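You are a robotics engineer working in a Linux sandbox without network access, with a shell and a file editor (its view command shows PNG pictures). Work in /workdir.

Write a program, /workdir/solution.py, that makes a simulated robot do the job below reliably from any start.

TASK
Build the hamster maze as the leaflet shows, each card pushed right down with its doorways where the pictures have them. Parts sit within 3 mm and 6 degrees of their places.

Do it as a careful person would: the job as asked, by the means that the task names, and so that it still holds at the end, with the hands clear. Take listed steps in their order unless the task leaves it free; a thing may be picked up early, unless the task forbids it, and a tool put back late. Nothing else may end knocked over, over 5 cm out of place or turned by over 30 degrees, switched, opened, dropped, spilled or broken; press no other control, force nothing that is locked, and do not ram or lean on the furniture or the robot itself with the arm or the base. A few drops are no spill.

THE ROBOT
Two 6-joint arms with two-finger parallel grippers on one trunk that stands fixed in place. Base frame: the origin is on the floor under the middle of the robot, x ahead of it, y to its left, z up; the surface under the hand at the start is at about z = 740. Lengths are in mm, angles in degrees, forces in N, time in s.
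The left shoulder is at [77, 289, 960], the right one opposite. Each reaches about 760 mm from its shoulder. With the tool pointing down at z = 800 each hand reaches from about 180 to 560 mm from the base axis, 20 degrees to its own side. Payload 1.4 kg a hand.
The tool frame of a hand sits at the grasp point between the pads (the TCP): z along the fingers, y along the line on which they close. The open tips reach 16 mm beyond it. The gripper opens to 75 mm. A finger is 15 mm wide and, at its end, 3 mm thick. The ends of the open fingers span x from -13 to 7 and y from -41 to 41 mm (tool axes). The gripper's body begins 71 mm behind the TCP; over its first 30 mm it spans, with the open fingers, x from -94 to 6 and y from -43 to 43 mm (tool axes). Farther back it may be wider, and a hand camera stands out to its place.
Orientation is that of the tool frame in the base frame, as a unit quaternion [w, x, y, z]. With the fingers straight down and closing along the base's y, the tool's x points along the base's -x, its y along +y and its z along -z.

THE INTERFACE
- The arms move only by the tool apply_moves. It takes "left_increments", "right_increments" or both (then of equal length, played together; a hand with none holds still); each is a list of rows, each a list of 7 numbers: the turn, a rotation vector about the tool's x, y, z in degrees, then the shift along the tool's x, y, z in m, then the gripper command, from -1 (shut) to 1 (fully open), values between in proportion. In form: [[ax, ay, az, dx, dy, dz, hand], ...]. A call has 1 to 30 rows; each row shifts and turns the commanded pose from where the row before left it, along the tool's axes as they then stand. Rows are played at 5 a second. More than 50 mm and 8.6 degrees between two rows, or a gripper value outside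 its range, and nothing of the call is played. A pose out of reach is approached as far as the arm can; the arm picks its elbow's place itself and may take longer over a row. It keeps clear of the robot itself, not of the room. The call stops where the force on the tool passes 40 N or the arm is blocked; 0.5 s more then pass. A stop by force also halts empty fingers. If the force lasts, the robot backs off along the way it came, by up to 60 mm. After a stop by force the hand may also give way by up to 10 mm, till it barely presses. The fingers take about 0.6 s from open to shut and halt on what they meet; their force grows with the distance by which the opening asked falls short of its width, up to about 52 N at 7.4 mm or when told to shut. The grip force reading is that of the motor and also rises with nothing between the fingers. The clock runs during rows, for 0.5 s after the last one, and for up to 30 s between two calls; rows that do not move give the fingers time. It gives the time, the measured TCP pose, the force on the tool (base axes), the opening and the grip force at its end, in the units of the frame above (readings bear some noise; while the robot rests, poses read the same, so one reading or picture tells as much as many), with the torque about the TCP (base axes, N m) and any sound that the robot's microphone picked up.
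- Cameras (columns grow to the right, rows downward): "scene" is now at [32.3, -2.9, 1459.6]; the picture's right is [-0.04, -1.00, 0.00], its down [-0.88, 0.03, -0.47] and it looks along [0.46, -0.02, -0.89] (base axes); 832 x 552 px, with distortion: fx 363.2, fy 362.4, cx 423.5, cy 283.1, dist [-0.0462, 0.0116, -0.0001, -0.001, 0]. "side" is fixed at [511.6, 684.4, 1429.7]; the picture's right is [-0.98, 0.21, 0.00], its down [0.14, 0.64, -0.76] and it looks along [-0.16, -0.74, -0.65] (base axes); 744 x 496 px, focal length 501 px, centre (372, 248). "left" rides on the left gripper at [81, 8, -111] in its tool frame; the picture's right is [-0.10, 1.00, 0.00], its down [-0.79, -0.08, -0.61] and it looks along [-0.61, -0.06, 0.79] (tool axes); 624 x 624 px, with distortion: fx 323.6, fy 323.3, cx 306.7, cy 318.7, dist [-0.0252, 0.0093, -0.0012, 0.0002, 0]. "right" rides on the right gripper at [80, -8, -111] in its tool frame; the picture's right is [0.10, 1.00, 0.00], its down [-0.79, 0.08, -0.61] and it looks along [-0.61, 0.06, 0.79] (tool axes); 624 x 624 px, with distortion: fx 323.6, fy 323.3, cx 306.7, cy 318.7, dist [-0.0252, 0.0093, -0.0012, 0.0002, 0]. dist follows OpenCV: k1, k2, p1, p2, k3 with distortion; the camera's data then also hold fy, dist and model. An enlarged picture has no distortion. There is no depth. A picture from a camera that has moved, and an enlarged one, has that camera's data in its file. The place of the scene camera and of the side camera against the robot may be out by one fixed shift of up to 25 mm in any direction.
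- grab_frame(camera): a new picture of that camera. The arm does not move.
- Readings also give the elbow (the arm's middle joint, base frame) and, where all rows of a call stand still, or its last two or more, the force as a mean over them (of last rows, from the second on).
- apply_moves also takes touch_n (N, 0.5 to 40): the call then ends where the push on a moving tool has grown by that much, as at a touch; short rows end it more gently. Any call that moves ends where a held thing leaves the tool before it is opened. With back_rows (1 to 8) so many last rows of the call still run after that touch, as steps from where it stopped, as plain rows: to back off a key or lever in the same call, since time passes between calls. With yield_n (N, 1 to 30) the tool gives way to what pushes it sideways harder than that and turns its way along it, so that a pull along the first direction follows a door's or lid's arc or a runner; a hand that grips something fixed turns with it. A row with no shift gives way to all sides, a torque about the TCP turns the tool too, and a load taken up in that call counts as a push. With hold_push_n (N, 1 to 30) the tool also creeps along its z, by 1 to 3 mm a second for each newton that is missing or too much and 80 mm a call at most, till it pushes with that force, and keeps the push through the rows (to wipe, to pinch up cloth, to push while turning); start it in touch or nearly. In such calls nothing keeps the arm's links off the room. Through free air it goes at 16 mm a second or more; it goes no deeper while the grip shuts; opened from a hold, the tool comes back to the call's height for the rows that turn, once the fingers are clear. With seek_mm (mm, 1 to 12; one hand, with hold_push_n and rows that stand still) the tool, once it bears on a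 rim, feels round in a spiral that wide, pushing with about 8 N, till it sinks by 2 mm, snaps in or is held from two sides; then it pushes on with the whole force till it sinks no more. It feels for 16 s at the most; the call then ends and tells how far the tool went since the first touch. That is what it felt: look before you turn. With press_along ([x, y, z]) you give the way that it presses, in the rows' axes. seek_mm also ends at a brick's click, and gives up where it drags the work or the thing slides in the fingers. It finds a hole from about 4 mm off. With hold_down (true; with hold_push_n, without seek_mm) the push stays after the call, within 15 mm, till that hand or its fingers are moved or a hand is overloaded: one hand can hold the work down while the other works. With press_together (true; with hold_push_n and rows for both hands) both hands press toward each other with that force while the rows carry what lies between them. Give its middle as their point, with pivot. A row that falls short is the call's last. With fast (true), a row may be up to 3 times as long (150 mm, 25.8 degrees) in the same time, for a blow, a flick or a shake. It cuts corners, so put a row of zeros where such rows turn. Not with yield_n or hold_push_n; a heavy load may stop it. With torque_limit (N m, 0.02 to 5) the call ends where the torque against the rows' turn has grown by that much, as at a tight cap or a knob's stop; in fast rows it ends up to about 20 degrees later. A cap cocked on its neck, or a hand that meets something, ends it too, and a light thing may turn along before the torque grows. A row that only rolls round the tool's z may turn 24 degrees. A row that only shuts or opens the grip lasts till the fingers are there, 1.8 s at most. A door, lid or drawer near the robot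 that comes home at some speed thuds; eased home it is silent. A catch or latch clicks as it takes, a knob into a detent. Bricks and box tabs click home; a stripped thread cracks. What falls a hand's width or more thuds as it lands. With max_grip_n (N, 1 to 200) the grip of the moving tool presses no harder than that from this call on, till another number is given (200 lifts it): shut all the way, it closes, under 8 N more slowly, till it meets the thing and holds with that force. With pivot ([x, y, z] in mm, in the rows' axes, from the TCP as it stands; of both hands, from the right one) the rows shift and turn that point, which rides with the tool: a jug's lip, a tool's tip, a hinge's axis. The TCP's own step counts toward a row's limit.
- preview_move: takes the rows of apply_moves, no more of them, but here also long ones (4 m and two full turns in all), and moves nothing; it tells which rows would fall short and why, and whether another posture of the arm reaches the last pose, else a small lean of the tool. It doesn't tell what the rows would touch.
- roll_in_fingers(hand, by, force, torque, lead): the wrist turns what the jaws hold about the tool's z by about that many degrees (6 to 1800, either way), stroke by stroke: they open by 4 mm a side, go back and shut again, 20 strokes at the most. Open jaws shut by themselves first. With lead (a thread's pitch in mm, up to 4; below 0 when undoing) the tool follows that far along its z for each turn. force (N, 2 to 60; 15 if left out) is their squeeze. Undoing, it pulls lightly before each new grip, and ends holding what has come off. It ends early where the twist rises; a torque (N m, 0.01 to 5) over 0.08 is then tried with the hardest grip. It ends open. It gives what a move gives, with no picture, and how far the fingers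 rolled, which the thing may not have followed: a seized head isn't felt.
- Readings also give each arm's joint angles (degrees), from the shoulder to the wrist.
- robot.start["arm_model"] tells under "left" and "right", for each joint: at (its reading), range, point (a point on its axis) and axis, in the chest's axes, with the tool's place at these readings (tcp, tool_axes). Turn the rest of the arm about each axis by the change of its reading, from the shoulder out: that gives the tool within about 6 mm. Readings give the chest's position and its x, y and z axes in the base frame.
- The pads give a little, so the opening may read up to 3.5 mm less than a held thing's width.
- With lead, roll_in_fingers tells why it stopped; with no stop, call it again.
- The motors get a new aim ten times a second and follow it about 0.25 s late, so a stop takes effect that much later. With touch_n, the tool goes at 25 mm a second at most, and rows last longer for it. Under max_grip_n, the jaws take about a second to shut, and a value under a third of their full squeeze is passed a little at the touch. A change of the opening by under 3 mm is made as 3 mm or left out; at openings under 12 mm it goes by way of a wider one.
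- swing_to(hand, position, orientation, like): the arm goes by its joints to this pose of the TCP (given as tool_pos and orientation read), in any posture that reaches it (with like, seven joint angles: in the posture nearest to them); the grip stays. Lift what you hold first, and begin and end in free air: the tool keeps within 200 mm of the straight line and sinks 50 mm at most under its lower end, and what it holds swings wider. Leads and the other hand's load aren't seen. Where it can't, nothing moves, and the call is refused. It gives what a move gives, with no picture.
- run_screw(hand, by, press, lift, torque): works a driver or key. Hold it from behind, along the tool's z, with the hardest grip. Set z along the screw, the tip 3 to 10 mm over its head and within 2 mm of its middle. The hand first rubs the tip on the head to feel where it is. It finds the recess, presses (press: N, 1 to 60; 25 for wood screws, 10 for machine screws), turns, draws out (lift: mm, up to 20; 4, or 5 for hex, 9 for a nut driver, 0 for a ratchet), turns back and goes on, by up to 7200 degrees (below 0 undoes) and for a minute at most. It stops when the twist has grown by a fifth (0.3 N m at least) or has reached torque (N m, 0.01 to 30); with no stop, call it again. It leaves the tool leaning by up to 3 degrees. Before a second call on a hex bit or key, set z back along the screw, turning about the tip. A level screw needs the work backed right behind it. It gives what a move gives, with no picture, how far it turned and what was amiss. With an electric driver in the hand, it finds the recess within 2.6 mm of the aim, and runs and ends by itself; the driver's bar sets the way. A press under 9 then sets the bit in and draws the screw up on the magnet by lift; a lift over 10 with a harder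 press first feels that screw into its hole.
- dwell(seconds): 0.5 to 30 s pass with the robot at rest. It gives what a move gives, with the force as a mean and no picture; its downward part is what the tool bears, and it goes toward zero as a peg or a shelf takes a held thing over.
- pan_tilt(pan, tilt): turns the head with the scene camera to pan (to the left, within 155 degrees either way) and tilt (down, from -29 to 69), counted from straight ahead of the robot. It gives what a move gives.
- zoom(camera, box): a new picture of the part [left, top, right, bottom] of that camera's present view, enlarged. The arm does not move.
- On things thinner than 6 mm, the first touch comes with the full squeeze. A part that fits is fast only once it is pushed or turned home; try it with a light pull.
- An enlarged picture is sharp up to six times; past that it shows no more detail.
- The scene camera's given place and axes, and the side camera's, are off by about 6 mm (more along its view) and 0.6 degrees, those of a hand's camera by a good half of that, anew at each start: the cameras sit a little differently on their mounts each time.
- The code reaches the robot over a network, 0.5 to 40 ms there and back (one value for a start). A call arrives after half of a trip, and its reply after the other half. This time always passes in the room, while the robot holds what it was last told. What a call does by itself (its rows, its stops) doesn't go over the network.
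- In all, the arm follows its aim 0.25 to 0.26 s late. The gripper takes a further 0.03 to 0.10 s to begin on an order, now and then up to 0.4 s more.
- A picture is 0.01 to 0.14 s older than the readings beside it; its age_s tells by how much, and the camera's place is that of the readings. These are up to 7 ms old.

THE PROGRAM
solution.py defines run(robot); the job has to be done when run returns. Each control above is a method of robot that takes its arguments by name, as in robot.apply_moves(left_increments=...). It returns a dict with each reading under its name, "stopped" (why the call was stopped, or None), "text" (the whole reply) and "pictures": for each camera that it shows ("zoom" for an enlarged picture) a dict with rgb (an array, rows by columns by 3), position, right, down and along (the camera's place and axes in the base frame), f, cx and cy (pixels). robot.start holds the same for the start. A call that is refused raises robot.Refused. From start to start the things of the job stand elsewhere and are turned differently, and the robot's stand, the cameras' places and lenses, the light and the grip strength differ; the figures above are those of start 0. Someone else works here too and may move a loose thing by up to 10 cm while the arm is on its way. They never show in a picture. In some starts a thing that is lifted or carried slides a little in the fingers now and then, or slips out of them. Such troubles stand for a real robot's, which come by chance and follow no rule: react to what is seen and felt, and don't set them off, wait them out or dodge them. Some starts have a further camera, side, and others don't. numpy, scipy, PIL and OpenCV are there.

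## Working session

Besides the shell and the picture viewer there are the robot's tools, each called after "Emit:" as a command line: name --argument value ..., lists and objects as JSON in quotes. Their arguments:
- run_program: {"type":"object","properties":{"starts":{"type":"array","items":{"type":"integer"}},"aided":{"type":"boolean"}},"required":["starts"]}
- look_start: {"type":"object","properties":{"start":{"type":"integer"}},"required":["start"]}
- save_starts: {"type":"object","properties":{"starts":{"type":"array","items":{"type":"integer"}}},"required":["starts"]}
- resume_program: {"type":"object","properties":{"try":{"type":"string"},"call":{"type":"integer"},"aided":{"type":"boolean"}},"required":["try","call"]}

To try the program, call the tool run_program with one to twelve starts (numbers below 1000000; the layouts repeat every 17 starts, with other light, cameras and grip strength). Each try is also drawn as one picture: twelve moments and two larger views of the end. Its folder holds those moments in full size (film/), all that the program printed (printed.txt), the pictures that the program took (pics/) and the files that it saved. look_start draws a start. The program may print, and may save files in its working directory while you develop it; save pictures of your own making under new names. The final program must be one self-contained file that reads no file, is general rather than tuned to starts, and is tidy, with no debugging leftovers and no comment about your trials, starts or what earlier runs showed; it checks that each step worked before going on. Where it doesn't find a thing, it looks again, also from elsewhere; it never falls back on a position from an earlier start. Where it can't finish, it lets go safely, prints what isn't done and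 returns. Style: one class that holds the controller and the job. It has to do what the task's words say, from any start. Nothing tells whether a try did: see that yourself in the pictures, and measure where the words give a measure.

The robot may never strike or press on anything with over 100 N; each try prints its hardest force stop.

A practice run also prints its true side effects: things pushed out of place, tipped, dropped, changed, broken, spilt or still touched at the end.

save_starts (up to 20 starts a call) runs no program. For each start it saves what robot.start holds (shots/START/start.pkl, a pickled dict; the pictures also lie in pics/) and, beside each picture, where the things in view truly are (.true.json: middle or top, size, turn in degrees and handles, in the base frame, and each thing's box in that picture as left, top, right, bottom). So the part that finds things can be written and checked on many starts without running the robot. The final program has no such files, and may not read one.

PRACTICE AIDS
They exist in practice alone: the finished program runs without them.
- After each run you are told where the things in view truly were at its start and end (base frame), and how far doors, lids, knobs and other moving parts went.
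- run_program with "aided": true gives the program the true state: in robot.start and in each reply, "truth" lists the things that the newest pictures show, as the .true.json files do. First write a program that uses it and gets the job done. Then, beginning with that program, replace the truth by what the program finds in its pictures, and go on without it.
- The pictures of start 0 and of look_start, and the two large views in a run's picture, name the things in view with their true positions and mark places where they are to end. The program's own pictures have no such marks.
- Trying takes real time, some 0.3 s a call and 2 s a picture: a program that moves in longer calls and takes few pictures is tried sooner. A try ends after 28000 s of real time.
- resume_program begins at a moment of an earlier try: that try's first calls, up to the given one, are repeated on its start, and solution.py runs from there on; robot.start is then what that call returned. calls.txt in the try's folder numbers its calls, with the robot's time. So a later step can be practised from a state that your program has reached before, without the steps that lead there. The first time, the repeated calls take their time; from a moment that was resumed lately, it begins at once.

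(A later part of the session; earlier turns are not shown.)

```bash
cd /workdir && cat src/e_parts.py src/f_class.py
```

```text
# ---------------------------------------------------------------- the parts, in the leaflet's order
# A part has its pose, its goal, the turns that leave it looking the same (twins), its feet, the height over
# its goal at which it meets its seat (rim), and the miss along its x and y that the seat takes (slack).
# A loose part also has the ways in which it can rest, and those in which it may be set down on the way (stands).

FINGERTIP = np.array([1.0, 0, 16])
MOVE_COST = 6.0
TIP_CORNERS = np.array([(6.0, 0, 15), (-4, 0, 15)])
HOVER = 6.0
PATIENCE = 14
SIGHT_LINE = np.linspace((4, 0, 0), (81, 0, -111), 40)
STOPS = [(0, 0, FLOOR), (-42, 10, FLOOR), (30, 25, FLOOR), (-70, 330, 0), (0, 335, 0), (-110, -200, 0), (-110, -300, 0)]


def grasp_at(frame, lean, reach, width, cost):
    """A grasp: the tool's pose in the part's frame, closing along a frame's y with the tips so far past its origin."""
    return Bag(tool=frame @ spin(1, lean) @ DOWN @ shift(z=reach) @ pose(-FINGERTIP), width=width, cost=cost)


def top_grasps(height, places, depths):
    return [grasp_at(spin(2, yaw) @ shift(x, 0, height - depth), lean, 0, 4, abs(x) / 30 + (max(depths) - depth) / 6)
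            for yaw in (0, 180) for x in places for depth in depths for lean in range(-50, 56, 5)]


def ring_grasps(frame, reaches, width, cost):
    """Whole rings of 36 grasps round a frame's y."""
    return [grasp_at(frame, lean, reach, width, cost + (max(reaches) - reach) / 4)
            for reach in reaches for lean in range(0, 360, 10)]


def new_part(name, body, start, goal, half, rim, slack, grasps, **more):
    top = corners_of(body)[..., 2].max()
    feet = np.array([(x * half[0], y * half[1], 0) for x in (-1, 1) for y in (-1, 1)])
    if start is not None:
        palms = carried(np.array([grasp.tool for grasp in grasps]), palm_points())
        grasps = [grasp for grasp, palm in zip(grasps, palms) if distances(palm, body).min() > 5]
    usual = dict(twins=np.eye(4)[None], skews=[(0, 0, 0)], squeeze=200, skin=body.points[::2], entry=np.zeros(3),
                 middle=corners_of(body).mean((0, 1)), core=body.points[body.points[:, 2] > top - 25][::3],
                 seating=[1, 0.4, 3, 0.6, 1.5, 0.2], swivel=0.5)
    return Bag(name=name, shape=body, pose=start, goal=goal, feet=feet, rim=rim, slack=np.array(slack), grasps=grasps,
               top=top, rise=max(45, rim + 20), home=start, loose=start is None, known=start is not None, done=False,
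               patience=PATIENCE,
               **{**usual, **more})


def loose_part(name, body, goal, half, slack, grasps, middle, rests, stands, twin_step, **more):
    return new_part(name, body, None, goal, half, 3.55, slack, grasps, middle=np.array(middle, float),
                    rests=[rest @ inv(pose(middle)) for rest in rests], stands=stands,
                    twins=np.array([spin(2, angle) for angle in range(0, 360, twin_step)]), **more)


def cup():
    def rings(profile, count):
        return np.array([start for radius, z in profile for start, _ in circle(0, 0, radius, z, count)])
    grasps = [grasp for z in (11, 15) for grasp in ring_grasps(shift(z=z), (0, 4, 8), 30.5, 0)]
    rests = [np.eye(4), spin(0, 180)] + [spin(2, yaw) @ spin(0, roll) for roll in (88, 45, 135) for yaw in range(0, 360, 15)]
    return loose_part("purple cup", cup_shape(), shift(*RING, FLOOR), (0, 0), (2.5, 2.5), grasps, (0, 0, 11), rests, rests[:26], 15,
                      skin=rings([(13.6, 0), (14.8, 1.5), (15, 8), (15.25, 14.5), (15.5, 21), (14.2, 22)], 16),
                      core=rings(itertools.product((6, 12), (4, 11, 19)), 8), paint=cup_purple, rarely_upturned=0.12, span=190, squeeze=9,
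                      skews=list(itertools.product((0, -6, 6, -12, 12), (0, -12, 12), (0,))))


def hurdle(name, y):
    grasps = [grasp for x in (0, -8, 8, -16, 16) for grasp in ring_grasps(shift(x, 0, 9), (-2, 1, 4), 12, x * x / 120)]
    grasps += ring_grasps(shift(z=9) @ spin(2, 90), (-2, 1, 4), 44, 0.5)
    grasps += [grasp for x in (0, -16, 16) for roll in (90, -90)
               for grasp in ring_grasps(shift(x, 0, 9) @ spin(0, roll), (0, 3), 18, 0.5 + x * x / 120)]
    rests = [spin(2, yaw) @ spin(1, pitch) @ spin(0, roll)
             for pitch, rolls in ((0, (0, 45, 90, 135, 180)), (22, (0, 90, -90, 180)), (45, (0, 90, -90, 180)), (90, (0,)))
             for roll in rolls for yaw in range(0, 180 if pitch == roll % 180 == 0 else 360, 12)]
    stands = [spin(2, yaw) @ spin(0, roll) for roll in (0, 90, -90, 180) for yaw in range(0, 180, 15)]
    lengths = np.linspace(-22, 22, 9)
    skin = [(x, s * y, z) for x in lengths for s in (1, -1) for y, z in ((5, 0), (6, 1.5), (6, 8.5), (6, 15.5), (4, 18))]
    core = itertools.product(lengths * 0.86, (-3.5, 3.5), (3, 9, 15))
    return loose_part(name, hurdle_shape(), shift(0, y, FLOOR) @ spin(2, 90), (22, 5), (0.8, 1.7), grasps, (0, 0, 9), rests, stands,
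                      180, skin=np.array(skin), core=np.array(list(core)), paint=hurdle_paint, rarely_upturned=0, span=95, squeeze=20,
                      skews=list(itertools.product(range(-18, 19, 6), range(-24, 25, 8), (0, -4, 4))))


def flag(start, goal):
    """The flag turns freely on its pole, so it is taken only where the fingers keep well clear of its pennant."""
    pennant = np.array([(x, 0, z) for x in range(4, 40) for z in range(86, 113, 2) if abs(z - 99) <= (40 - x) * 13 / 36])
    grasps = []
    for yaw, z, lean in itertools.product(range(-60, 61, 5), (66, 70, 78), range(-60, 1, 5)):
        grasp = grasp_at(spin(2, yaw) @ shift(z=z), lean, 1, 8, abs(z - 70) / 20)
        x, y, along = apply(inv(grasp.tool), pennant).T
        back = np.interp(along, FINGER[::-1, 0], FINGER[::-1, 1]) + 0.7
        clear = np.maximum(0.75 * (back - x), along - 15)[np.abs(y) > 2.8].min(initial=5)
        grasp.cost += 1.5 * max(0, 5 - clear)
        grasps += [grasp] * bool(clear > 2.5)
    return new_part("flag", flag_shape(), start, goal, (0, 0), 27.5, (1.5, 1.5), grasps, seating=[1, 1, 3, 2, 2, 8], swivel=6)


def kit_parts():
    across, parts = spin(2, -90), [cup(), hurdle("right hurdle", -93), hurdle("left hurdle", 93)]
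    for name, y, x, doors in (("blue", 190, -31, (-93, 31, 93)), ("yellow", 252, 31, (-93, -31, 93))):
        parts.append(new_part(name + " card", card_shape(121, 56, doors, top_slits=(-62, 0, 62)), shift(15, y),
                              shift(x, 0, FLOOR) @ across, (121, 2), 56, (1, 2), top_grasps(56, range(-60, 61, 15), (16, 22))))
    for name, y, seat, doors in (("pink", -232, 62, (-62, 62)), ("white", -284, 0, (0, 62)), ("orange", -180, -62, (-62,))):
        parts.append(new_part(name + " card", card_shape(90, 56, doors, low_slits=(-31, 31)), shift(35, y),
                              shift(0, seat, FLOOR), (90, 2), 56, (1, 2), top_grasps(56, range(-56, 57, 7), (12, 16, 20))))
    for name, x, side in (("green", 75, -1), ("red", 0, 1)):
        parts.append(new_part(name + " gate", card_shape(24, 76), shift(x, -345) @ across,
                              shift(side * 98.5, -side * 93, FLOOR) @ across, (24, 2), 56, (1.5, 2),
                              top_grasps(76, range(-12, 13, 6), (12, 16)), entry=np.array([2.0 * side, 0, 0]),
                              skews=[(0, 0, 0), (-5, 0, 0), (5, 0, 0)]))
    return parts + [flag(shift(100, 345) @ across, shift(*SOCKET, FLOOR) @ across)]


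def hand_points(width):
    return np.vstack([finger_points(width), palm_points()])


def skewed(skew):
    """A tool's turn about its x and z at the fingertips, and its shift along x."""
    return pose(FINGERTIP) @ spin(0, skew[0]) @ spin(2, skew[1]) @ shift(skew[2]) @ pose(-FINGERTIP)


def least_gape(skew):
    """By how much the fingers must open beyond a part's width to get round it."""
    return 5 + abs(skew[0]) / 5.5 + abs(skew[1]) / 3.3


def grasp_costs(arm, relief, frames, grasps, gape, rise, skew=(0, 0, 0)):
    """Cost of each grasp on a part at each pose, with the fingers so much wider and room to rise; inf if it fails."""
    tools = np.asarray(frames)[..., None, :, :] @ (np.array([grasp.tool for grasp in grasps]) @ skewed(skew))
    widths = np.broadcast_to([grasp.width for grasp in grasps], tools.shape[:-2])
    costs = np.full(widths.shape, np.inf)
    live = (tools[..., 2, 2] < -0.3) & (np.abs(tools[..., 2, 1]) < 0.36)
    leeway = np.minimum(joints_for(arm, tools[live])[1], joints_for(arm, shift(z=rise) @ tools[live])[1])
    costs[live] = np.where(leeway > 7, 40 / np.maximum(leeway, 7) + 5 * (1 + tools[live][:, 2, 2]), np.inf)
    live = np.isfinite(costs)
    costs[live] += 2.5 * (headroom(relief, carried(tools[live], SIGHT_LINE), 1).min(-1) < 0)
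    costs[live] += 6 * np.maximum(0, 0.5 - tools[live][:, 2, :3] @ unit(SIGHT_LINE[-1]))
    for width in np.unique(widths):
        places, skin = np.argwhere(np.isfinite(costs) & (widths == width)), hand_points(width + gape)
        for k in range(0, len(places), 2000):
            chosen = places[k:k + 2000]
            points = carried(tools[tuple(chosen.T)], skin)
            for wide, high, cost in ((8, 2.5, 0.5), (5, 2, 1.2), (3, 1.5, 3), (2, 1.2, 5), (1, 1, 8), (0, 0.5, 12), (-1, 0, np.inf)):
                close = headroom(relief, points, wide).min(-1) < high
                chosen, points = chosen[close], points[close]
                costs[tuple(chosen.T)] += cost
    return costs + abs(skew[0]) * (0.1 + widths / 90) + abs(skew[1]) / 5 + abs(skew[2]) / 3


def standing(part, rotation, spot):
    """Pose of a part that is turned so and stands on a spot."""
    return pose(spot - apply(rotation, part.middle) * [1, 1, 0] - [0, 0, apply(rotation, part.skin)[:, 2].min()]) @ rotation


def misses(feet, frame, goal):
    """How far a part's feet are at a pose from where a goal has them, in the goal's axes."""
    return apply(inv(goal) @ frame, feet) - feet


def least(values):
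    return np.unravel_index(values.argmin(), values.shape)


def seat_costs(arm, part, relief, grasps):
    return 1.3 * grasp_costs(arm, relief, part.goal @ part.twins, grasps, 2, part.rise - 8)


def stopovers(arms, part, relief):
    """Poses in which a loose part can be set down, the cost from each to its goal, and that of each arm's grasps."""
    stops = np.array([standing(part, rotation, spot) for spot in STOPS for rotation in part.stands])
    stops = stops[headroom(relief, carried(stops, part.skin), 14).min(1) > -0.5]
    there = np.array([grasp_costs(arm, relief, stops[:, None] @ part.twins, part.grasps, 9, 25).min(1) for arm in arms])
    rings = there.reshape(*there.shape[:2], -1, 36)
    tipped = np.min([np.roll(rings, k, -1) + k * k for k in range(-2, 3)], 0).reshape(there.shape)
    onward = direct = np.array([seat_costs(arm, part, relief, part.grasps).min(0) for arm in arms])
    for _ in range(4):
        costs = (there + [grasp.cost for grasp in part.grasps] + onward[:, None]).min((0, 2)) + MOVE_COST
        onward = np.minimum(direct, (tipped + costs[:, None]).min(1))
    return stops, costs, onward


def best_pick(arms, part, relief):
    """The arm and grasp that begin the cheapest chain of moves to a part's goal."""
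    picks = np.array([[grasp_costs(arm, relief, part.pose @ part.twins, part.grasps, least_gape(skew), 25, skew)
                       for skew in part.skews] for arm in arms])
    first = picks.min((1, 2)) + [grasp.cost for grasp in part.grasps]
    onward = np.array([seat_costs(arm, part, relief, part.grasps).min(0) for arm in arms])
    if part.loose and (first + onward).min() > first.min() + MOVE_COST + 2:
        onward = stopovers(arms, part, relief)[2]
    a, g = least(first + onward)
    skew, twin = least(picks[a, ..., g])
    return Bag(cost=first[a, g] + onward[a, g], arm=arms[a], grasp=part.grasps[g], twin=part.twins[twin], skew=part.skews[skew])


def best_place(arms, arm, relief, seat):
    """Where to put the part in a hand, as it is held: at its goal, or else at a stop, tipped a little if need be."""
    part, grasp = arm.held, Bag(tool=inv(arm.hold), width=arm.width + 1)
    costs = seat_costs(arm, part, relief, [grasp])[:, 0] + (0 if seat else np.inf)
    places = [Bag(cost=costs.min(), pose=part.goal @ part.twins[costs.argmin()], rest=None)]
    if part.loose and costs.min() > MOVE_COST + 4:
        stops, onward, _ = stopovers(arms, part, relief)
        frames, middle = stops[:, None] @ part.twins, pose(apply(arm.hold, part.middle))
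        for angle in range(-20, 21, 10):
            tipped = grasp.tool @ middle @ spin(1, angle) @ inv(middle)
            costs = grasp_costs(arm, relief, frames, [Bag(tool=tipped, width=grasp.width)], 9, 25)[..., 0] + onward[:, None]
            rest = frames[least(costs)]
            frame = rest @ tipped @ arm.hold
            lift = apply(rest, part.skin)[:, 2].min() - apply(frame, part.skin)[:, 2].min()
            places.append(Bag(cost=costs.min() + angle**2 / 100, pose=shift(z=lift) @ frame, rest=rest))
    return min(places, key=lambda place: place.cost)


def widest_gape(relief, tool, width, least_one):
    """The widest opening beyond a width at which the fingers keep clear of all, up to 22 mm."""
    def room(gape, wide):
        return headroom(relief, apply(tool, hand_points(width + gape)), wide).min()

    return max([least_one] + [gape for gape in (6, 9, 12, 16, 22) if room(gape, 3) >= min(0.5, room(0, 0))])

# ---------------------------------------------------------------- the job


class MazeBuilder:
    """Moves the arms, looks through the cameras and builds the maze part by part."""

    class Setback(Exception):
        """A step that did not work."""

    def __init__(self, robot):
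        self.robot = robot
        self.arms = [new_arm(hand) for hand in SIDES]
        self.parts = kit_parts()
        self.maze, self.board, self.room = maze_shape(), board_shape(), shape()
        self.head_error, self.ruled_out = np.eye(4), []
        for arm in self.arms:
            arm.joints = arm.aim = reading_joints(robot.start, arm.hand)
            arm.width = robot.start[arm.hand + "_gripper_width"]

    # ------------------------------------------------------------ moving

    def note(self, arm, reply, path=()):
        """Take in the readings after a path; the joints trail their motors by the gears' play."""
        motors = reading_joints(reply, arm.hand)
        for joints in [*(motors + step - path[-1] for step in path), motors]:
            arm.joints = np.clip(arm.joints, joints - PLAY, joints + PLAY)
        arm.slack, arm.width = (arm.joints - motors) / PLAY, reply[arm.hand + "_gripper_width"]

    def swing(self, arm, aim):
        """Set the joints' aim outright, which sheds the drift of the rows; gives the reply, or None if refused."""
        tool = forward(arm.hand, aim)
        try:
            reply = self.robot.swing_to(hand=arm.hand, position=tool[:3, 3].tolist(), like=np.insert(aim, 2, 0).tolist(),
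                                        orientation=np.roll(Rotation.from_matrix(tool[:3, :3]).as_quat(), 1).tolist())
        except self.robot.Refused as refusal:  #D
            self.log("REFUSED", refusal)  #D
            return None  #D
        except self.robot.Refused:
            return None
        arm.aim = aim
        return reply

    def send(self, arm, aims, **options):
        """Play joint aims as rows, or a single one as a swing; gives the reply and whether all were played."""
        aims = np.clip(aims, np.maximum(JOINT_LOW + 1, [-180, -180, 29, -180, -180, -180]), JOINT_HIGH - 1)
        reply = self.swing(arm, aims[0]) if len(aims) == 1 else None
        if reply and not reply["stopped"]:
            return reply, True
        rows, last = [], forward(arm.hand, arm.aim)
        for aim in aims:
            whole = gap(last, forward(arm.hand, aim))
            count = int(max(size(whole[:3]) / 42, size(whole[3:]) / 7.5)) + 1
            for joints in np.linspace(arm.aim, aim, count + 1)[1:]:
                step, last = gap(last, forward(arm.hand, joints)), forward(arm.hand, joints)
                rows.append([*step[3:], *step[:3] / 1000, arm.grip])
            arm.aim = aim
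        for k in range(0, len(rows), 30):
            if not (reply and reply["stopped"]):
                reply = self.robot.apply_moves(**{arm.hand + "_increments": np.array(rows[k:k + 30]).tolist()}, **options)
            if reply["stopped"] or "as far as the arm can" in reply["text"]:
                self.log("SHORT", arm.hand, reply["stopped"], [l for l in reply["text"].split("\n") if " as far" in l])  #D
                arm.aim = reading_joints(reply, arm.hand)
                return self.swing(arm, arm.aim) or reply, False
        return reply, True

    def play(self, arm, path, free=True, insist=0.0):
        """Follow a path of joint angles, with each aim leading by its joint's friction.

        In free air the friction is learnt anew; insist is how much more of its lead a joint that lags may keep.
        """
        start = last = arm.joints
        lag = np.clip(arm.aim - start, arm.friction[0] - insist, arm.friction[1] + insist)
        low, high, aims = np.minimum(arm.friction[0], lag), np.maximum(arm.friction[1], lag), []
        lag = np.where((np.array(path) == start).all(0), 0, lag)
        for joints in path:
            lag, last = np.clip(lag + (8 if len(path) > 1 else 80) * (joints - last), low, high), joints
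            aims.append(joints + lag)
        reply, whole = self.send(arm, aims)
        self.note(arm, reply, path)
        self.trace(arm, path, start, free, reply)  #D
        if arm.held and arm.width < arm.held_width - 2:
            raise self.Setback("the " + arm.held.name + " has slipped out of the fingers")
        whole = whole and not (free and len(path) > 1 and tool_at(arm)[2, 3] > tool_at(arm, path[-1])[2, 3] + BLOCKED)
        if free and whole:
            run = path[-1] - [start, *path][-min(3, len(path)) - 1]
            for row, sign in enumerate((-1, 1)):
                went = (sign * run > (0.3 if len(path) > 1 else 0.02)) & ((sign * (arm.joints - start) > 0.25) | (len(path) == 1))
                found = sign * np.clip(sign * (arm.aim - arm.joints), 0.3 * FRICTION, 2 * FRICTION)
                arm.friction[row] += 0.35 * went * (found - arm.friction[row])
        return whole

    def set_grip(self, arm, width, **options):
        arm.grip = float(np.clip(width / 37.5 - 1, -1, 1))
        self.note(arm, self.send(arm, [arm.aim] * 3, **options)[0])

    def stroke(self, arm, target, step=5.0, **options):
        """Go straight up or down to a tool pose, along the upright line through it."""
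        above = tool_at(arm)[2, 3] - target[2, 3]
        heights = np.linspace(above, 0, int(abs(above) / step) + 2)[1:]
        return self.play(arm, joints_for(arm, np.array([shift(z=z) @ target for z in heights]))[0], **options)

    def descend(self, arm, target, allowed, step=5.0):
        """Come over a tool pose as exactly as is allowed, and go down to it through free air."""
        over = shift(z=tool_at(arm)[2, 3] - target[2, 3]) @ target
        if joints_for(arm, over)[1] > 5:
            self.settle(arm, over, pose(FINGERTIP), allowed)
        if not any(self.stroke(arm, target, step) for _ in range(2)):
            raise self.Setback("the " + arm.hand + " hand has met something on its way down")

    def things(self, without=None):
        """All that stands on and about the board, other than the maze."""
        return joined([self.room] + [moved(part.pose, part.shape) for part in self.parts
                                     if part.pose is not None and part is not without])

    def scenery(self, without=None):
        return solid(joined([self.maze, self.board, self.things(without)]))

    def hand_skin(self, arm):
        """Points on a hand and on what it holds, in the tool's frame."""
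        return np.vstack([hand_points(arm.width)] + ([apply(arm.hold, arm.held.skin)] if arm.held else []))

    def lifted(self, arm, joints, rise):
        """Joint angles that hold the tool higher, drawn toward the shoulder as far as the reach demands."""
        tool = tool_at(arm, joints)
        inward = unit((arm_mount(arm, arm.errors) @ [60, 300 * SIDES[arm.hand], 0, 1] - tool[:, 3])[:2])
        options, leeway = joints_for(arm, np.array([shift(*inward * k, rise) @ tool for k in range(0, 121, 10)]))
        return options[np.argmax(leeway > 8)] if rise and leeway.max() > 8 else joints - [0, rise / 7, 0, 0, 0, 0]

    def route(self, arm, goal):
        """A path to joint angles that keeps the hand and its load over everything, or the best there is."""
        relief = relief_of(self.scenery())
        skin = self.hand_skin(arm)
        routes = []
        for first, second in sorted(itertools.product((0, 30, 70, 120), repeat=2), key=sum):
            stops = [arm.joints, self.lifted(arm, arm.joints, first), self.lifted(arm, goal, second), goal]
            path = [joints for a, b in chain(stops) if size(b - a) > 0.01
                    for joints in np.linspace(a, b, int(size((b - a) * [8, 8, 7, 5, 5, 4]) / 10) + 2)[1:]]
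            points = carried(np.array([tool_at(arm, joints) for joints in [arm.joints, *path, goal]]), skin)
            away = np.minimum(*(np.linalg.norm(points - end, axis=-1) for end in (points[0], points[-1])))
            room = np.select([away < 25, away < 50], [headroom(relief, points, wide) for wide in (0, 5)],
                             headroom(relief, points, 12))
            shortfall = max(0, (np.minimum(14, away / 4) - room)[away > 8].max(initial=0))
            routes.append((shortfall, len(routes), path or [goal]))
            if not shortfall:
                break
        shortfall, _, path = min(routes)
        self.log("route", len(routes), round(shortfall, 1), len(path))  #D
        if shortfall > 10:
            raise self.Setback("there is no free way for the " + arm.hand + " hand")
        return path

    def travel(self, arm, goal):
        for _ in range(3):
            path = self.route(arm, goal)
            if self.play(arm, path[1:-3:2] + path[-3:]):
                return
        raise self.Setback("the " + arm.hand + " arm is blocked")

    def other(self, arm):
        return self.arms[arm is self.arms[0]]

    def park(self, arm):
        if size(arm.joints - PARKED) > 6:
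            self.travel(arm, PARKED)

    def approach(self, arm, target, rise):
        """Go to a safe height over a tool pose, with the other arm out of the way."""
        self.park(self.other(arm))
        room = headroom(relief_of(self.scenery()), apply(target, self.hand_skin(arm)), 15).min()
        self.travel(arm, self.lifted(arm, joints_for(arm, target)[0], np.clip(15 - room, rise, 95)))

    def settle(self, arm, target, point, allowed, dip=False, rounds=6):
        """Bring a point of the tool to where a tool pose has it, by the few joints that pay their scatter.

        allowed is the miss that counts as one: shifts and turns in the axes of the point's frame. With dip,
        a miss along the arc of the shoulder counts only by its height.
        """
        for _ in range(rounds):
            slopes, weights = slopes_of(lambda joints: tool_at(arm, joints) @ point, arm.joints), np.eye(6)
            if dip:
                weights[:, 2] = np.where(np.arange(6) == 2, 1, -slopes[:, 1] / slopes[2, 1])
            weights /= allowed[:, None]
            slopes, miss = weights @ slopes, weights @ gap(tool_at(arm) @ point, target @ point)
            choices = []
            for used in map(np.array, itertools.product((False, True), repeat=6)):
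                step = used * np.linalg.solve((slopes * used).T @ (slopes * used) + 0.01 * np.eye(6), (slopes * used).T @ miss)
                choices.append((size(miss - slopes @ step)**2 + 0.7 * size(slopes * SCATTER * used)**2, tuple(step)))
            cost, step = min(choices)
            if cost > size(miss)**2 - 0.5 or not self.play(arm, [arm.joints + step], insist=4):
                return
```

```bash
cd /workdir && cat src/g_see.py
```

```text
    # ------------------------------------------------------------ seeing

    def picture(self, camera, box=None):
        if box is None:
            return make_view(self.robot.grab_frame(camera=camera)["pictures"][camera])
        return make_view(self.robot.zoom(camera=camera, box=[int(edge) for edge in box])["pictures"]["zoom"])

    def enlarged(self, camera, view, point, span):
        """An enlarged picture of so many mm of a view round a point."""
        whole = np.array(view.rgb.shape[1::-1])
        half = whole / 2 * np.clip(span * scale_at(view, point) / whole[1], 1 / 6, 1)
        centre = np.clip(project(view, point), half, whole - half)
        closer = self.picture(camera, np.round([*centre - half, *centre + half]))
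        closer.camera, closer.screen = view.camera @ inv(view.given) @ closer.camera, view.screen
        return closer

    def robot_shape(self, without=None):
        """The arms, hands and platform in the kit's frame."""
        bodies = [moved(self.arms[0].base, shape([PLATFORM]))]
        for arm in self.arms:
            if arm is not without:
                true = arm.joints + joint_errors(arm, arm.joints, arm.errors)
                bodies += [moved(arm_mount(arm, arm.errors), arm_shape(arm.hand, true)), moved(tool_at(arm), hand_shape(arm.width))]
        return joined(bodies)

    def loads(self):
        return joined([moved(tool_at(arm) @ arm.hold, arm.held.shape) for arm in self.arms if arm.held])

    def find_mount(self, arm):
        """Where the hand's camera sits, from the outline of the open fingers in its pictures."""
        self.set_grip(arm, 75)
        start = self.robot.start
        given = inv(reading_pose(start, arm.hand)) @ make_view(start["pictures"][arm.hand]).camera
        views = [self.picture(arm.hand), make_view(start["pictures"][arm.hand])]
        for view in views:
            view.camera = np.eye(4)
        outline = moved(inv(given), finger_outline(arm.width))
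        fit = max((fit_edges(views, outline, shift(z=depth), [2, 2, 5, 0.3, 0.3, 0.3], [14, 10, 7, 5, 3, 2, 2])
                   for depth in (0, -6, 6)), key=lambda fit: fit.share)
        self.log("mount", arm.hand, fit.share, fit.step)  #D
        arm.mount = given @ inv(fit.pose)

    def find_kit(self):
        """Find the board and the leaflet with the head's camera."""
        for arm in self.arms:
            arm.base = np.eye(4)
        kit = joined([self.maze, self.board] + [moved(part.pose, part.shape) for part in self.parts if not part.loose])
        for pan, tilt in ((3, 58), (20, 52), (-15, 52), (3, 68), (45, 50), (-45, 50)):
            self.robot.pan_tilt(pan=pan, tilt=tilt)
            self.robot.dwell(seconds=0.5)
            view = self.picture("scene")
            view.screen = self.robot_shape()
            fit = max((fit_edges([view], kit, shift(z=z) @ start, [20, 20, 15, 1, 1, 2], [12, 8, 6, 4, 3, 2, 2])
                       for z in (0, 15) for start in board_poses(view, 757)), key=lambda fit: fit.share)
            self.log("kit", fit.share, fit.pose[:3, 3], turn_vector(fit.pose))  #D
            if fit.share > 0.6 and fit.count > 300:
                break
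        else:
            raise self.Setback("the kit is not to be seen")
        level = pose(fit.pose[:3, 3]) @ spin(2, heading(fit.pose))
        for arm in self.arms:
            arm.base = inv(level)
        self.head_error = level @ inv(fit.pose)
        view.camera, view.screen = inv(fit.pose) @ view.camera, joined([self.robot_shape(), kit])
        trials = [shift(x, y, TABLE) @ spin(2, angle)
                  for x in range(150, 300, 8) for y in range(-200, 201, 8) for angle in range(-18, 19, 3)]
        leaflet = search(view, leaflet_shape(), shift(200, 0, TABLE), trials, np.array([8, 8, 0.3, 0.1, 0.1, 2]), 4, enough=0.85)
        self.log("leaflet", leaflet.share, leaflet.pose[:3, 3], heading(leaflet.pose))  #D
        stands = [leaflet.pose] if leaflet.share > 0.55 else [shift(165, y, TABLE) for y in (-200, 200)]
        self.room = solid(joined([moved(frame, leaflet_shape()) for frame in stands] + [moved(inv(level), shape([PLATFORM]))]))

    def overview(self, pan, tilt):
        """A picture from the head, with the camera's place corrected by the kit's edges."""
        self.robot.pan_tilt(pan=pan, tilt=tilt)
        self.robot.dwell(seconds=0.5)
        view = self.picture("scene")
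        view.camera, view.screen = self.arms[0].base @ self.head_error @ view.given, joined([self.robot_shape(), self.loads()])
        fit = fit_edges([view], self.landmarks(), np.eye(4), [6, 6, 6, 0.7, 0.7, 0.7], [6, 4, 3, 2, 2])
        self.log("overview", fit.share, fit.step)  #D
        if fit.share > 0.6:
            view.camera = inv(fit.pose) @ view.camera
        return view

    def look(self, arm):
        """A picture from a hand, with the camera's place corrected by the kit's edges; the arm's model learns from it."""
        doubt = np.sqrt(np.diag(foresee(arm)))
        tool, view = tool_at(arm), self.picture(arm.hand)
        view.camera = tool @ arm.mount
        view.screen = joined([moved(tool, hand_shape(arm.width)), self.robot_shape(arm), self.loads()])
        fit = fit_kit(view, self.landmarks(), tool[:3, 3], doubt)
        found = inv(fit.pose) @ tool
        self.log("look", arm.hand, round(fit.share, 2), int(fit.count), gap(tool, found), fit.doubt[[0, 1, 2, 5]])  #D
        if fit.share > 0.5 and fit.count > 80:
            learn(arm, found, np.repeat([0.1 + 2 * fit.doubt[:3].max(), 0.03 + 2 * fit.doubt[3:].max()], 3))
            view.camera = found @ arm.mount
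        view.tool = view.camera @ inv(arm.mount)
        self.keep(arm, view)  #D
        return view

    def look_at(self, arm, part):
        """A hand's picture of a part, with all else as its screen."""
        view = self.look(arm)
        view.screen = joined([moved(view.tool, hand_shape(arm.width)), self.scenery(part)])
        return view

    def landmarks(self):
        """What a camera steers by: all that stands still, with the edges of what stands exactly."""
        return joined([self.maze, self.board, self.room] + [
            moved(part.pose, solid(part.shape) if part.loose or part.done else part.shape)
            for part in self.parts if part.pose is not None])

    def survey(self):
        """Give a first pose to the loose parts that have none, from enlarged pictures of the head."""
        missing = [part for part in self.parts if part.loose and part.pose is None]
        scores = {part.name: 0.5 for part in missing}
        for arm in self.arms:
            self.park(arm)
        for pan, tilt in ((3, 58), (35, 55), (-30, 55)):
            view = self.overview(pan, tilt)
            for y, x in itertools.product((260, -260), (-110, 130)):
                if min(scores.values()) > 0.8:
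                    return
                tile = self.enlarged("scene", view, (x, y, 0), 370)
                for part in missing:
                    scenery = self.scenery(part)
                    tile.screen = joined([self.robot_shape(), scenery])
                    for point in sightings(tile, part, self.things(part), (-260, -520), (270, 520), 5):
                        if scores[part.name] < 0.8 and all(size((point - other)[:2]) > 20 for other in self.ruled_out):
                            for fit in locate(tile, part, point, relief_of(scenery))[:1]:
                                self.log("sighting", part.name, point, fit.score, apply(fit.pose, part.middle))  #D
                                if fit.score > scores[part.name]:
                                    part.pose, scores[part.name] = fit.pose, fit.score

    def viewpoint(self, part, avoid):
        """The arm and the tool pose that show a part best, from another side than the poses to avoid.

        A part in its seat is seen from low down, which tells its height.
        """
        point, scenery = apply(part.pose, part.middle if part.loose else (0, 0, part.top)), self.scenery(part)
        tools = np.array([pose(point) @ spin(2, yaw) @ spin(1, lean) @ DOWN @ shift(z=-far)
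                          for yaw in range(0, 360, 20) for lean in (-45, -30, -15, 0, 15) for far in (80, 120)])
        tools = tools[headroom(relief_of(scenery), carried(tools, hand_points(75)), 15).min(1) > 15]
        options = [(np.inf, None, None)]
        for arm in self.arms:
            for tool, joints, leeway in zip(tools, *joints_for(arm, tools)):
                if leeway > 10:
                    camera = tool @ arm.mount
                    cost = 12 * hidden(camera[:3, 3], apply(part.pose, part.core), scenery).mean() + size(camera[:3, 3] - point) / 40
                    cost += 4 * unit(camera[:3, 3]) @ camera[:3, 2] + 40 / leeway + abs(joints[5]) / 60 + 3 * tool[2, 2]
                    cost += 0 if part.loose else 8 * unit(camera[:3, 3] - point)[2]
                    options.append((cost + sum(6 * max(0, tool[:3, 0] @ other[:3, 0]) for other in avoid), arm, tool))
        return min(options, key=lambda option: option[0])[1:]

    def examine(self, arm, part):
        """An enlarged picture of a loose part at or near its last place, and the poses that it may have there."""
        view, point = self.look_at(arm, part), apply(part.pose, part.middle)
        spots = sightings(view, part, self.things(part), np.round(point[:2] - 120), np.round(point[:2] + 120), 3)
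        for spot in [point] + sorted((spot for spot in spots if size(spot - point) > 12), key=lambda spot: size(spot - point)):
            closer = self.enlarged(arm.hand, view, spot, part.span)
            fits = locate(closer, part, spot, relief_of(self.scenery(part)))
            self.log("examine", part.name, spot, *[x for fit in fits[:1] for x in (fit.share, int(fit.count), fit.cover, apply(fit.pose, part.middle), fit.pose[:3, 2])], [(round(float(f.score), 2), round(float(np.degrees(np.arccos(f.pose[2, 2].clip(-1, 1)))))) for f in fits])  #D
            if fits and fits[0].score > 0.6 and fits[0].cover > 0.2:
                return closer, fits
        return view, []

    def study(self, part):
        """Look at a loose part from side after side, until one pose fits clearly best; tells whether it is there."""
        tried, views = [], []
        for attempt in range(3):
            arm, tool = self.viewpoint(part, tried)
            if not arm or attempt == 2 and not views:
                break
            tried.append(tool)
            self.approach(arm, tool, 0)
            self.set_grip(arm, 75)
            view, fits = self.examine(arm, part)
            if fits:
                scores = np.array([fit.score + sum(refine(other, part, fit.pose, 1.5).score for other in views) for fit in fits])
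                views.append(view)
                part.pose = fits[scores.argmax()].pose
                self.log("study", scores)  #D
                if (scores > scores.max() - 0.12).sum() == 1:
                    break
        return bool(views)

    def find(self, part):
        """Make sure of where a loose part lies and how."""
        for _ in range(4):
            if part.pose is None:
                self.survey()
            if part.pose is None:
                break
            if self.study(part):
                part.known, self.ruled_out = True, []
                return
            self.ruled_out.append(apply(part.pose, part.middle))
            part.pose = None
        raise self.Setback("the " + part.name + " is not to be found")

    def follow(self, arm, part):
        """Look again at a part that is about to be taken, and correct its pose."""
        view = self.look_at(arm, part)
        if part.loose:
            closer = self.enlarged(arm.hand, view, apply(part.pose, part.middle), part.span)
            fit = polish(closer, part, refine(closer, part, part.pose, 2))
            part.known = fit.share > 0.55 or fit.share > 0.35 and fit.cover > 0.3
            self.log("follow", round(fit.share, 2), int(fit.count), round(fit.cover, 2), gap(part.pose, fit.pose)[[0, 1, 5]])  #D
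            if not part.known:
                raise self.Setback("the " + part.name + " is not where it was")
            part.pose = wary(closer, part.pose, fit.pose, part.middle)
        else:
            fit = fit_edges([view], part.shape, part.pose, [1, 0.5, 0.2, 2, 0.1, 0.2], (6, 4, 3, 2, 2), part.middle)
            self.log("standing", round(fit.share, 2), int(fit.count), fit.step, fit.doubt)  #D

    def find_hold(self, arm, part, grasp):
        """The pose in the tool's frame of a part that has just been gripped and still stands."""
        view = self.look_at(arm, part)
        if not part.loose:
            fit = fit_edges([view], part.shape, part.pose, [1, 0.5, 0.2, 2, 0.1, 0.5], (6, 4, 3, 2, 2), part.middle)
            self.log("gripped", round(fit.share, 2), int(fit.count), fit.step, gap(grasp, inv(fit.pose) @ view.tool))  #D
            return inv(grasp @ nudge(gap(grasp, inv(fit.pose) @ view.tool) * [1, 0, 1, 0, 1, 0]))
        before = inv(view.tool) @ part.pose
        squared = inv(grasp @ nudge(gap(grasp, inv(before)) * [1, 0, 1, 0, 1, 0]))
        middle = apply(squared, part.middle)
        centred = pose(middle - apply(before, part.middle)) @ before
        closer, fits = self.enlarged(arm.hand, view, apply(view.tool, middle), part.span * 0.9), []
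        for hold in (squared, blend(squared, centred, 0.5), centred):
            start = pose(apply(view.tool, middle))
            body = moved(inv(start) @ view.tool @ hold, part.shape)
            fits.append(fit_edges([closer], body, start, [1.5, 1.5, 0.4, 3, 3, 4], reaches_at(scale_at(closer, start[:3, 3]), 2.5)))
            fits[-1].hold = inv(view.tool) @ wary(closer, start, fits[-1].pose, np.zeros(3)) @ inv(start) @ view.tool @ hold
            self.log("gripped", round(fits[-1].share, 2), int(fits[-1].count), fits[-1].step, fits[-1].doubt, gap(inv(squared), inv(fits[-1].hold)))  #D
        return max(fits, key=lambda fit: fit.share).hold

    def lookout(self, arm, point):
        """Bring a free hand to where its camera sees a point from the hand's own side; tells whether it could."""
        side, relief = SIDES[arm.hand], relief_of(self.scenery())
        y = side * max(side * apply(arm.base, (0, 300 * side, 0))[1], side * point[1] + 320)
        for back, z in itertools.product((60, 140, 220, 0), (280, 330)):
            eye = np.array([point[0] - back, y, z])
            sight = unit(point - eye)
            aimed = spin(2, np.degrees(np.arctan2(sight[1], sight[0]))) @ spin(1, np.degrees(np.arcsin(-sight[2])) - 40)
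            tool = pose(eye) @ aimed @ DOWN @ pose(-arm.mount[:3, 3])
            joints, leeway = joints_for(arm, tool)
            if leeway > 10 and headroom(relief, apply(tool, hand_points(arm.width)), 15).min() > 20:
                if size(joints - arm.joints) > 8:
                    self.travel(arm, joints)
                return True
        return False

    def side_view(self, part, frame, helper=None):
        """An enlarged picture of a part at a pose: from the head, or from a free hand if the part faces that way."""
        point = apply(frame, part.middle)
        if helper and not part.loose and abs(frame[1, 1]) > 0.7 and self.lookout(helper, point):
            camera, view, robot = helper.hand, self.look(helper), self.robot_shape(helper)
            robot = joined([robot, moved(view.tool, hand_shape(helper.width))])
        else:
            camera, view, robot = "scene", self.overview(3, 58), self.robot_shape()
        closer = self.enlarged(camera, view, point, 90 + 2 * part.feet.max())
        fit = fit_edges([closer], self.landmarks(), np.eye(4), [1.5] * 3 + [0.2] * 3, reaches_at(scale_at(closer, point), 3), point)
        self.log("side view", camera, round(fit.share, 2), int(fit.count), fit.step, fit.doubt[:3])  #D
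        closer.camera, closer.screen = inv(fit.pose) @ closer.camera, joined([robot, self.scenery(part)])
        self.keep_side(closer, part, frame)  #D
        return closer

    def watch(self, arm, closely=False):
        """Look at the kit and at the part in the hand, which may have slid down or turned; gives the part's pose.

        The hand's own camera sees that part end on, and so shows only a gross slide; closely adds a view from the side.
        """
        part = arm.held
        views = [self.look_at(arm, part)] + ([self.side_view(part, tool_at(arm) @ arm.hold, self.other(arm))] if closely else [])
        tool = views[0].tool
        hanging = tool @ pose(FINGERTIP * (not part.loose)) @ spin(1, np.degrees(np.arctan2(-tool[2, 0], -tool[2, 2])))
        body = moved(inv(hanging) @ tool @ arm.hold, part.shape)
        firm = [1, 0.3, 1, 0.5, 1, part.swivel] if closely else [0.05, 0.3, 0.05, 0.4, 0.05, 0.4]
        still = fit_edges(views, body, hanging, firm, (5, 4, 3, 2, 2))
        starts = [(0, 0)] + list(itertools.product((-3, 3, 10), (-6, 0, 6))) * bool(closely and still.share < 0.8)
        slid = max((fit_edges(views, body, hanging @ shift(z=z) @ spin(1, pitch), [0.3 if part.loose else 3, 0.3, 4, 0.4, 6, firm[5]],
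                              (14, 10, 6, 4, 3, 2, 2)) for z, pitch in starts), key=lambda fit: fit.share)
        apart = np.abs(np.subtract(*(project(views[-1], apply(fit.pose, body.points)) for fit in (slid, still)))).max()
        has_slid = slid.share > still.share + (0.05 if closely else 0.15) and apart > 2.5 and slid.count > 25
        self.log("closely" if closely else "held", round(still.share, 2), int(still.count), still.step, "slid", round(slid.share, 2), int(slid.count), gap(hanging, slid.pose)[[0, 2, 4]], apart, "SLID" if has_slid else "")  #D
        if has_slid or still.share > 0.5 and (closely or not part.loose):
            arm.hold = inv(tool) @ (slid if has_slid else still).pose @ inv(hanging) @ tool @ arm.hold
        self.truth(arm, tool)  #D
        return tool @ arm.hold
```

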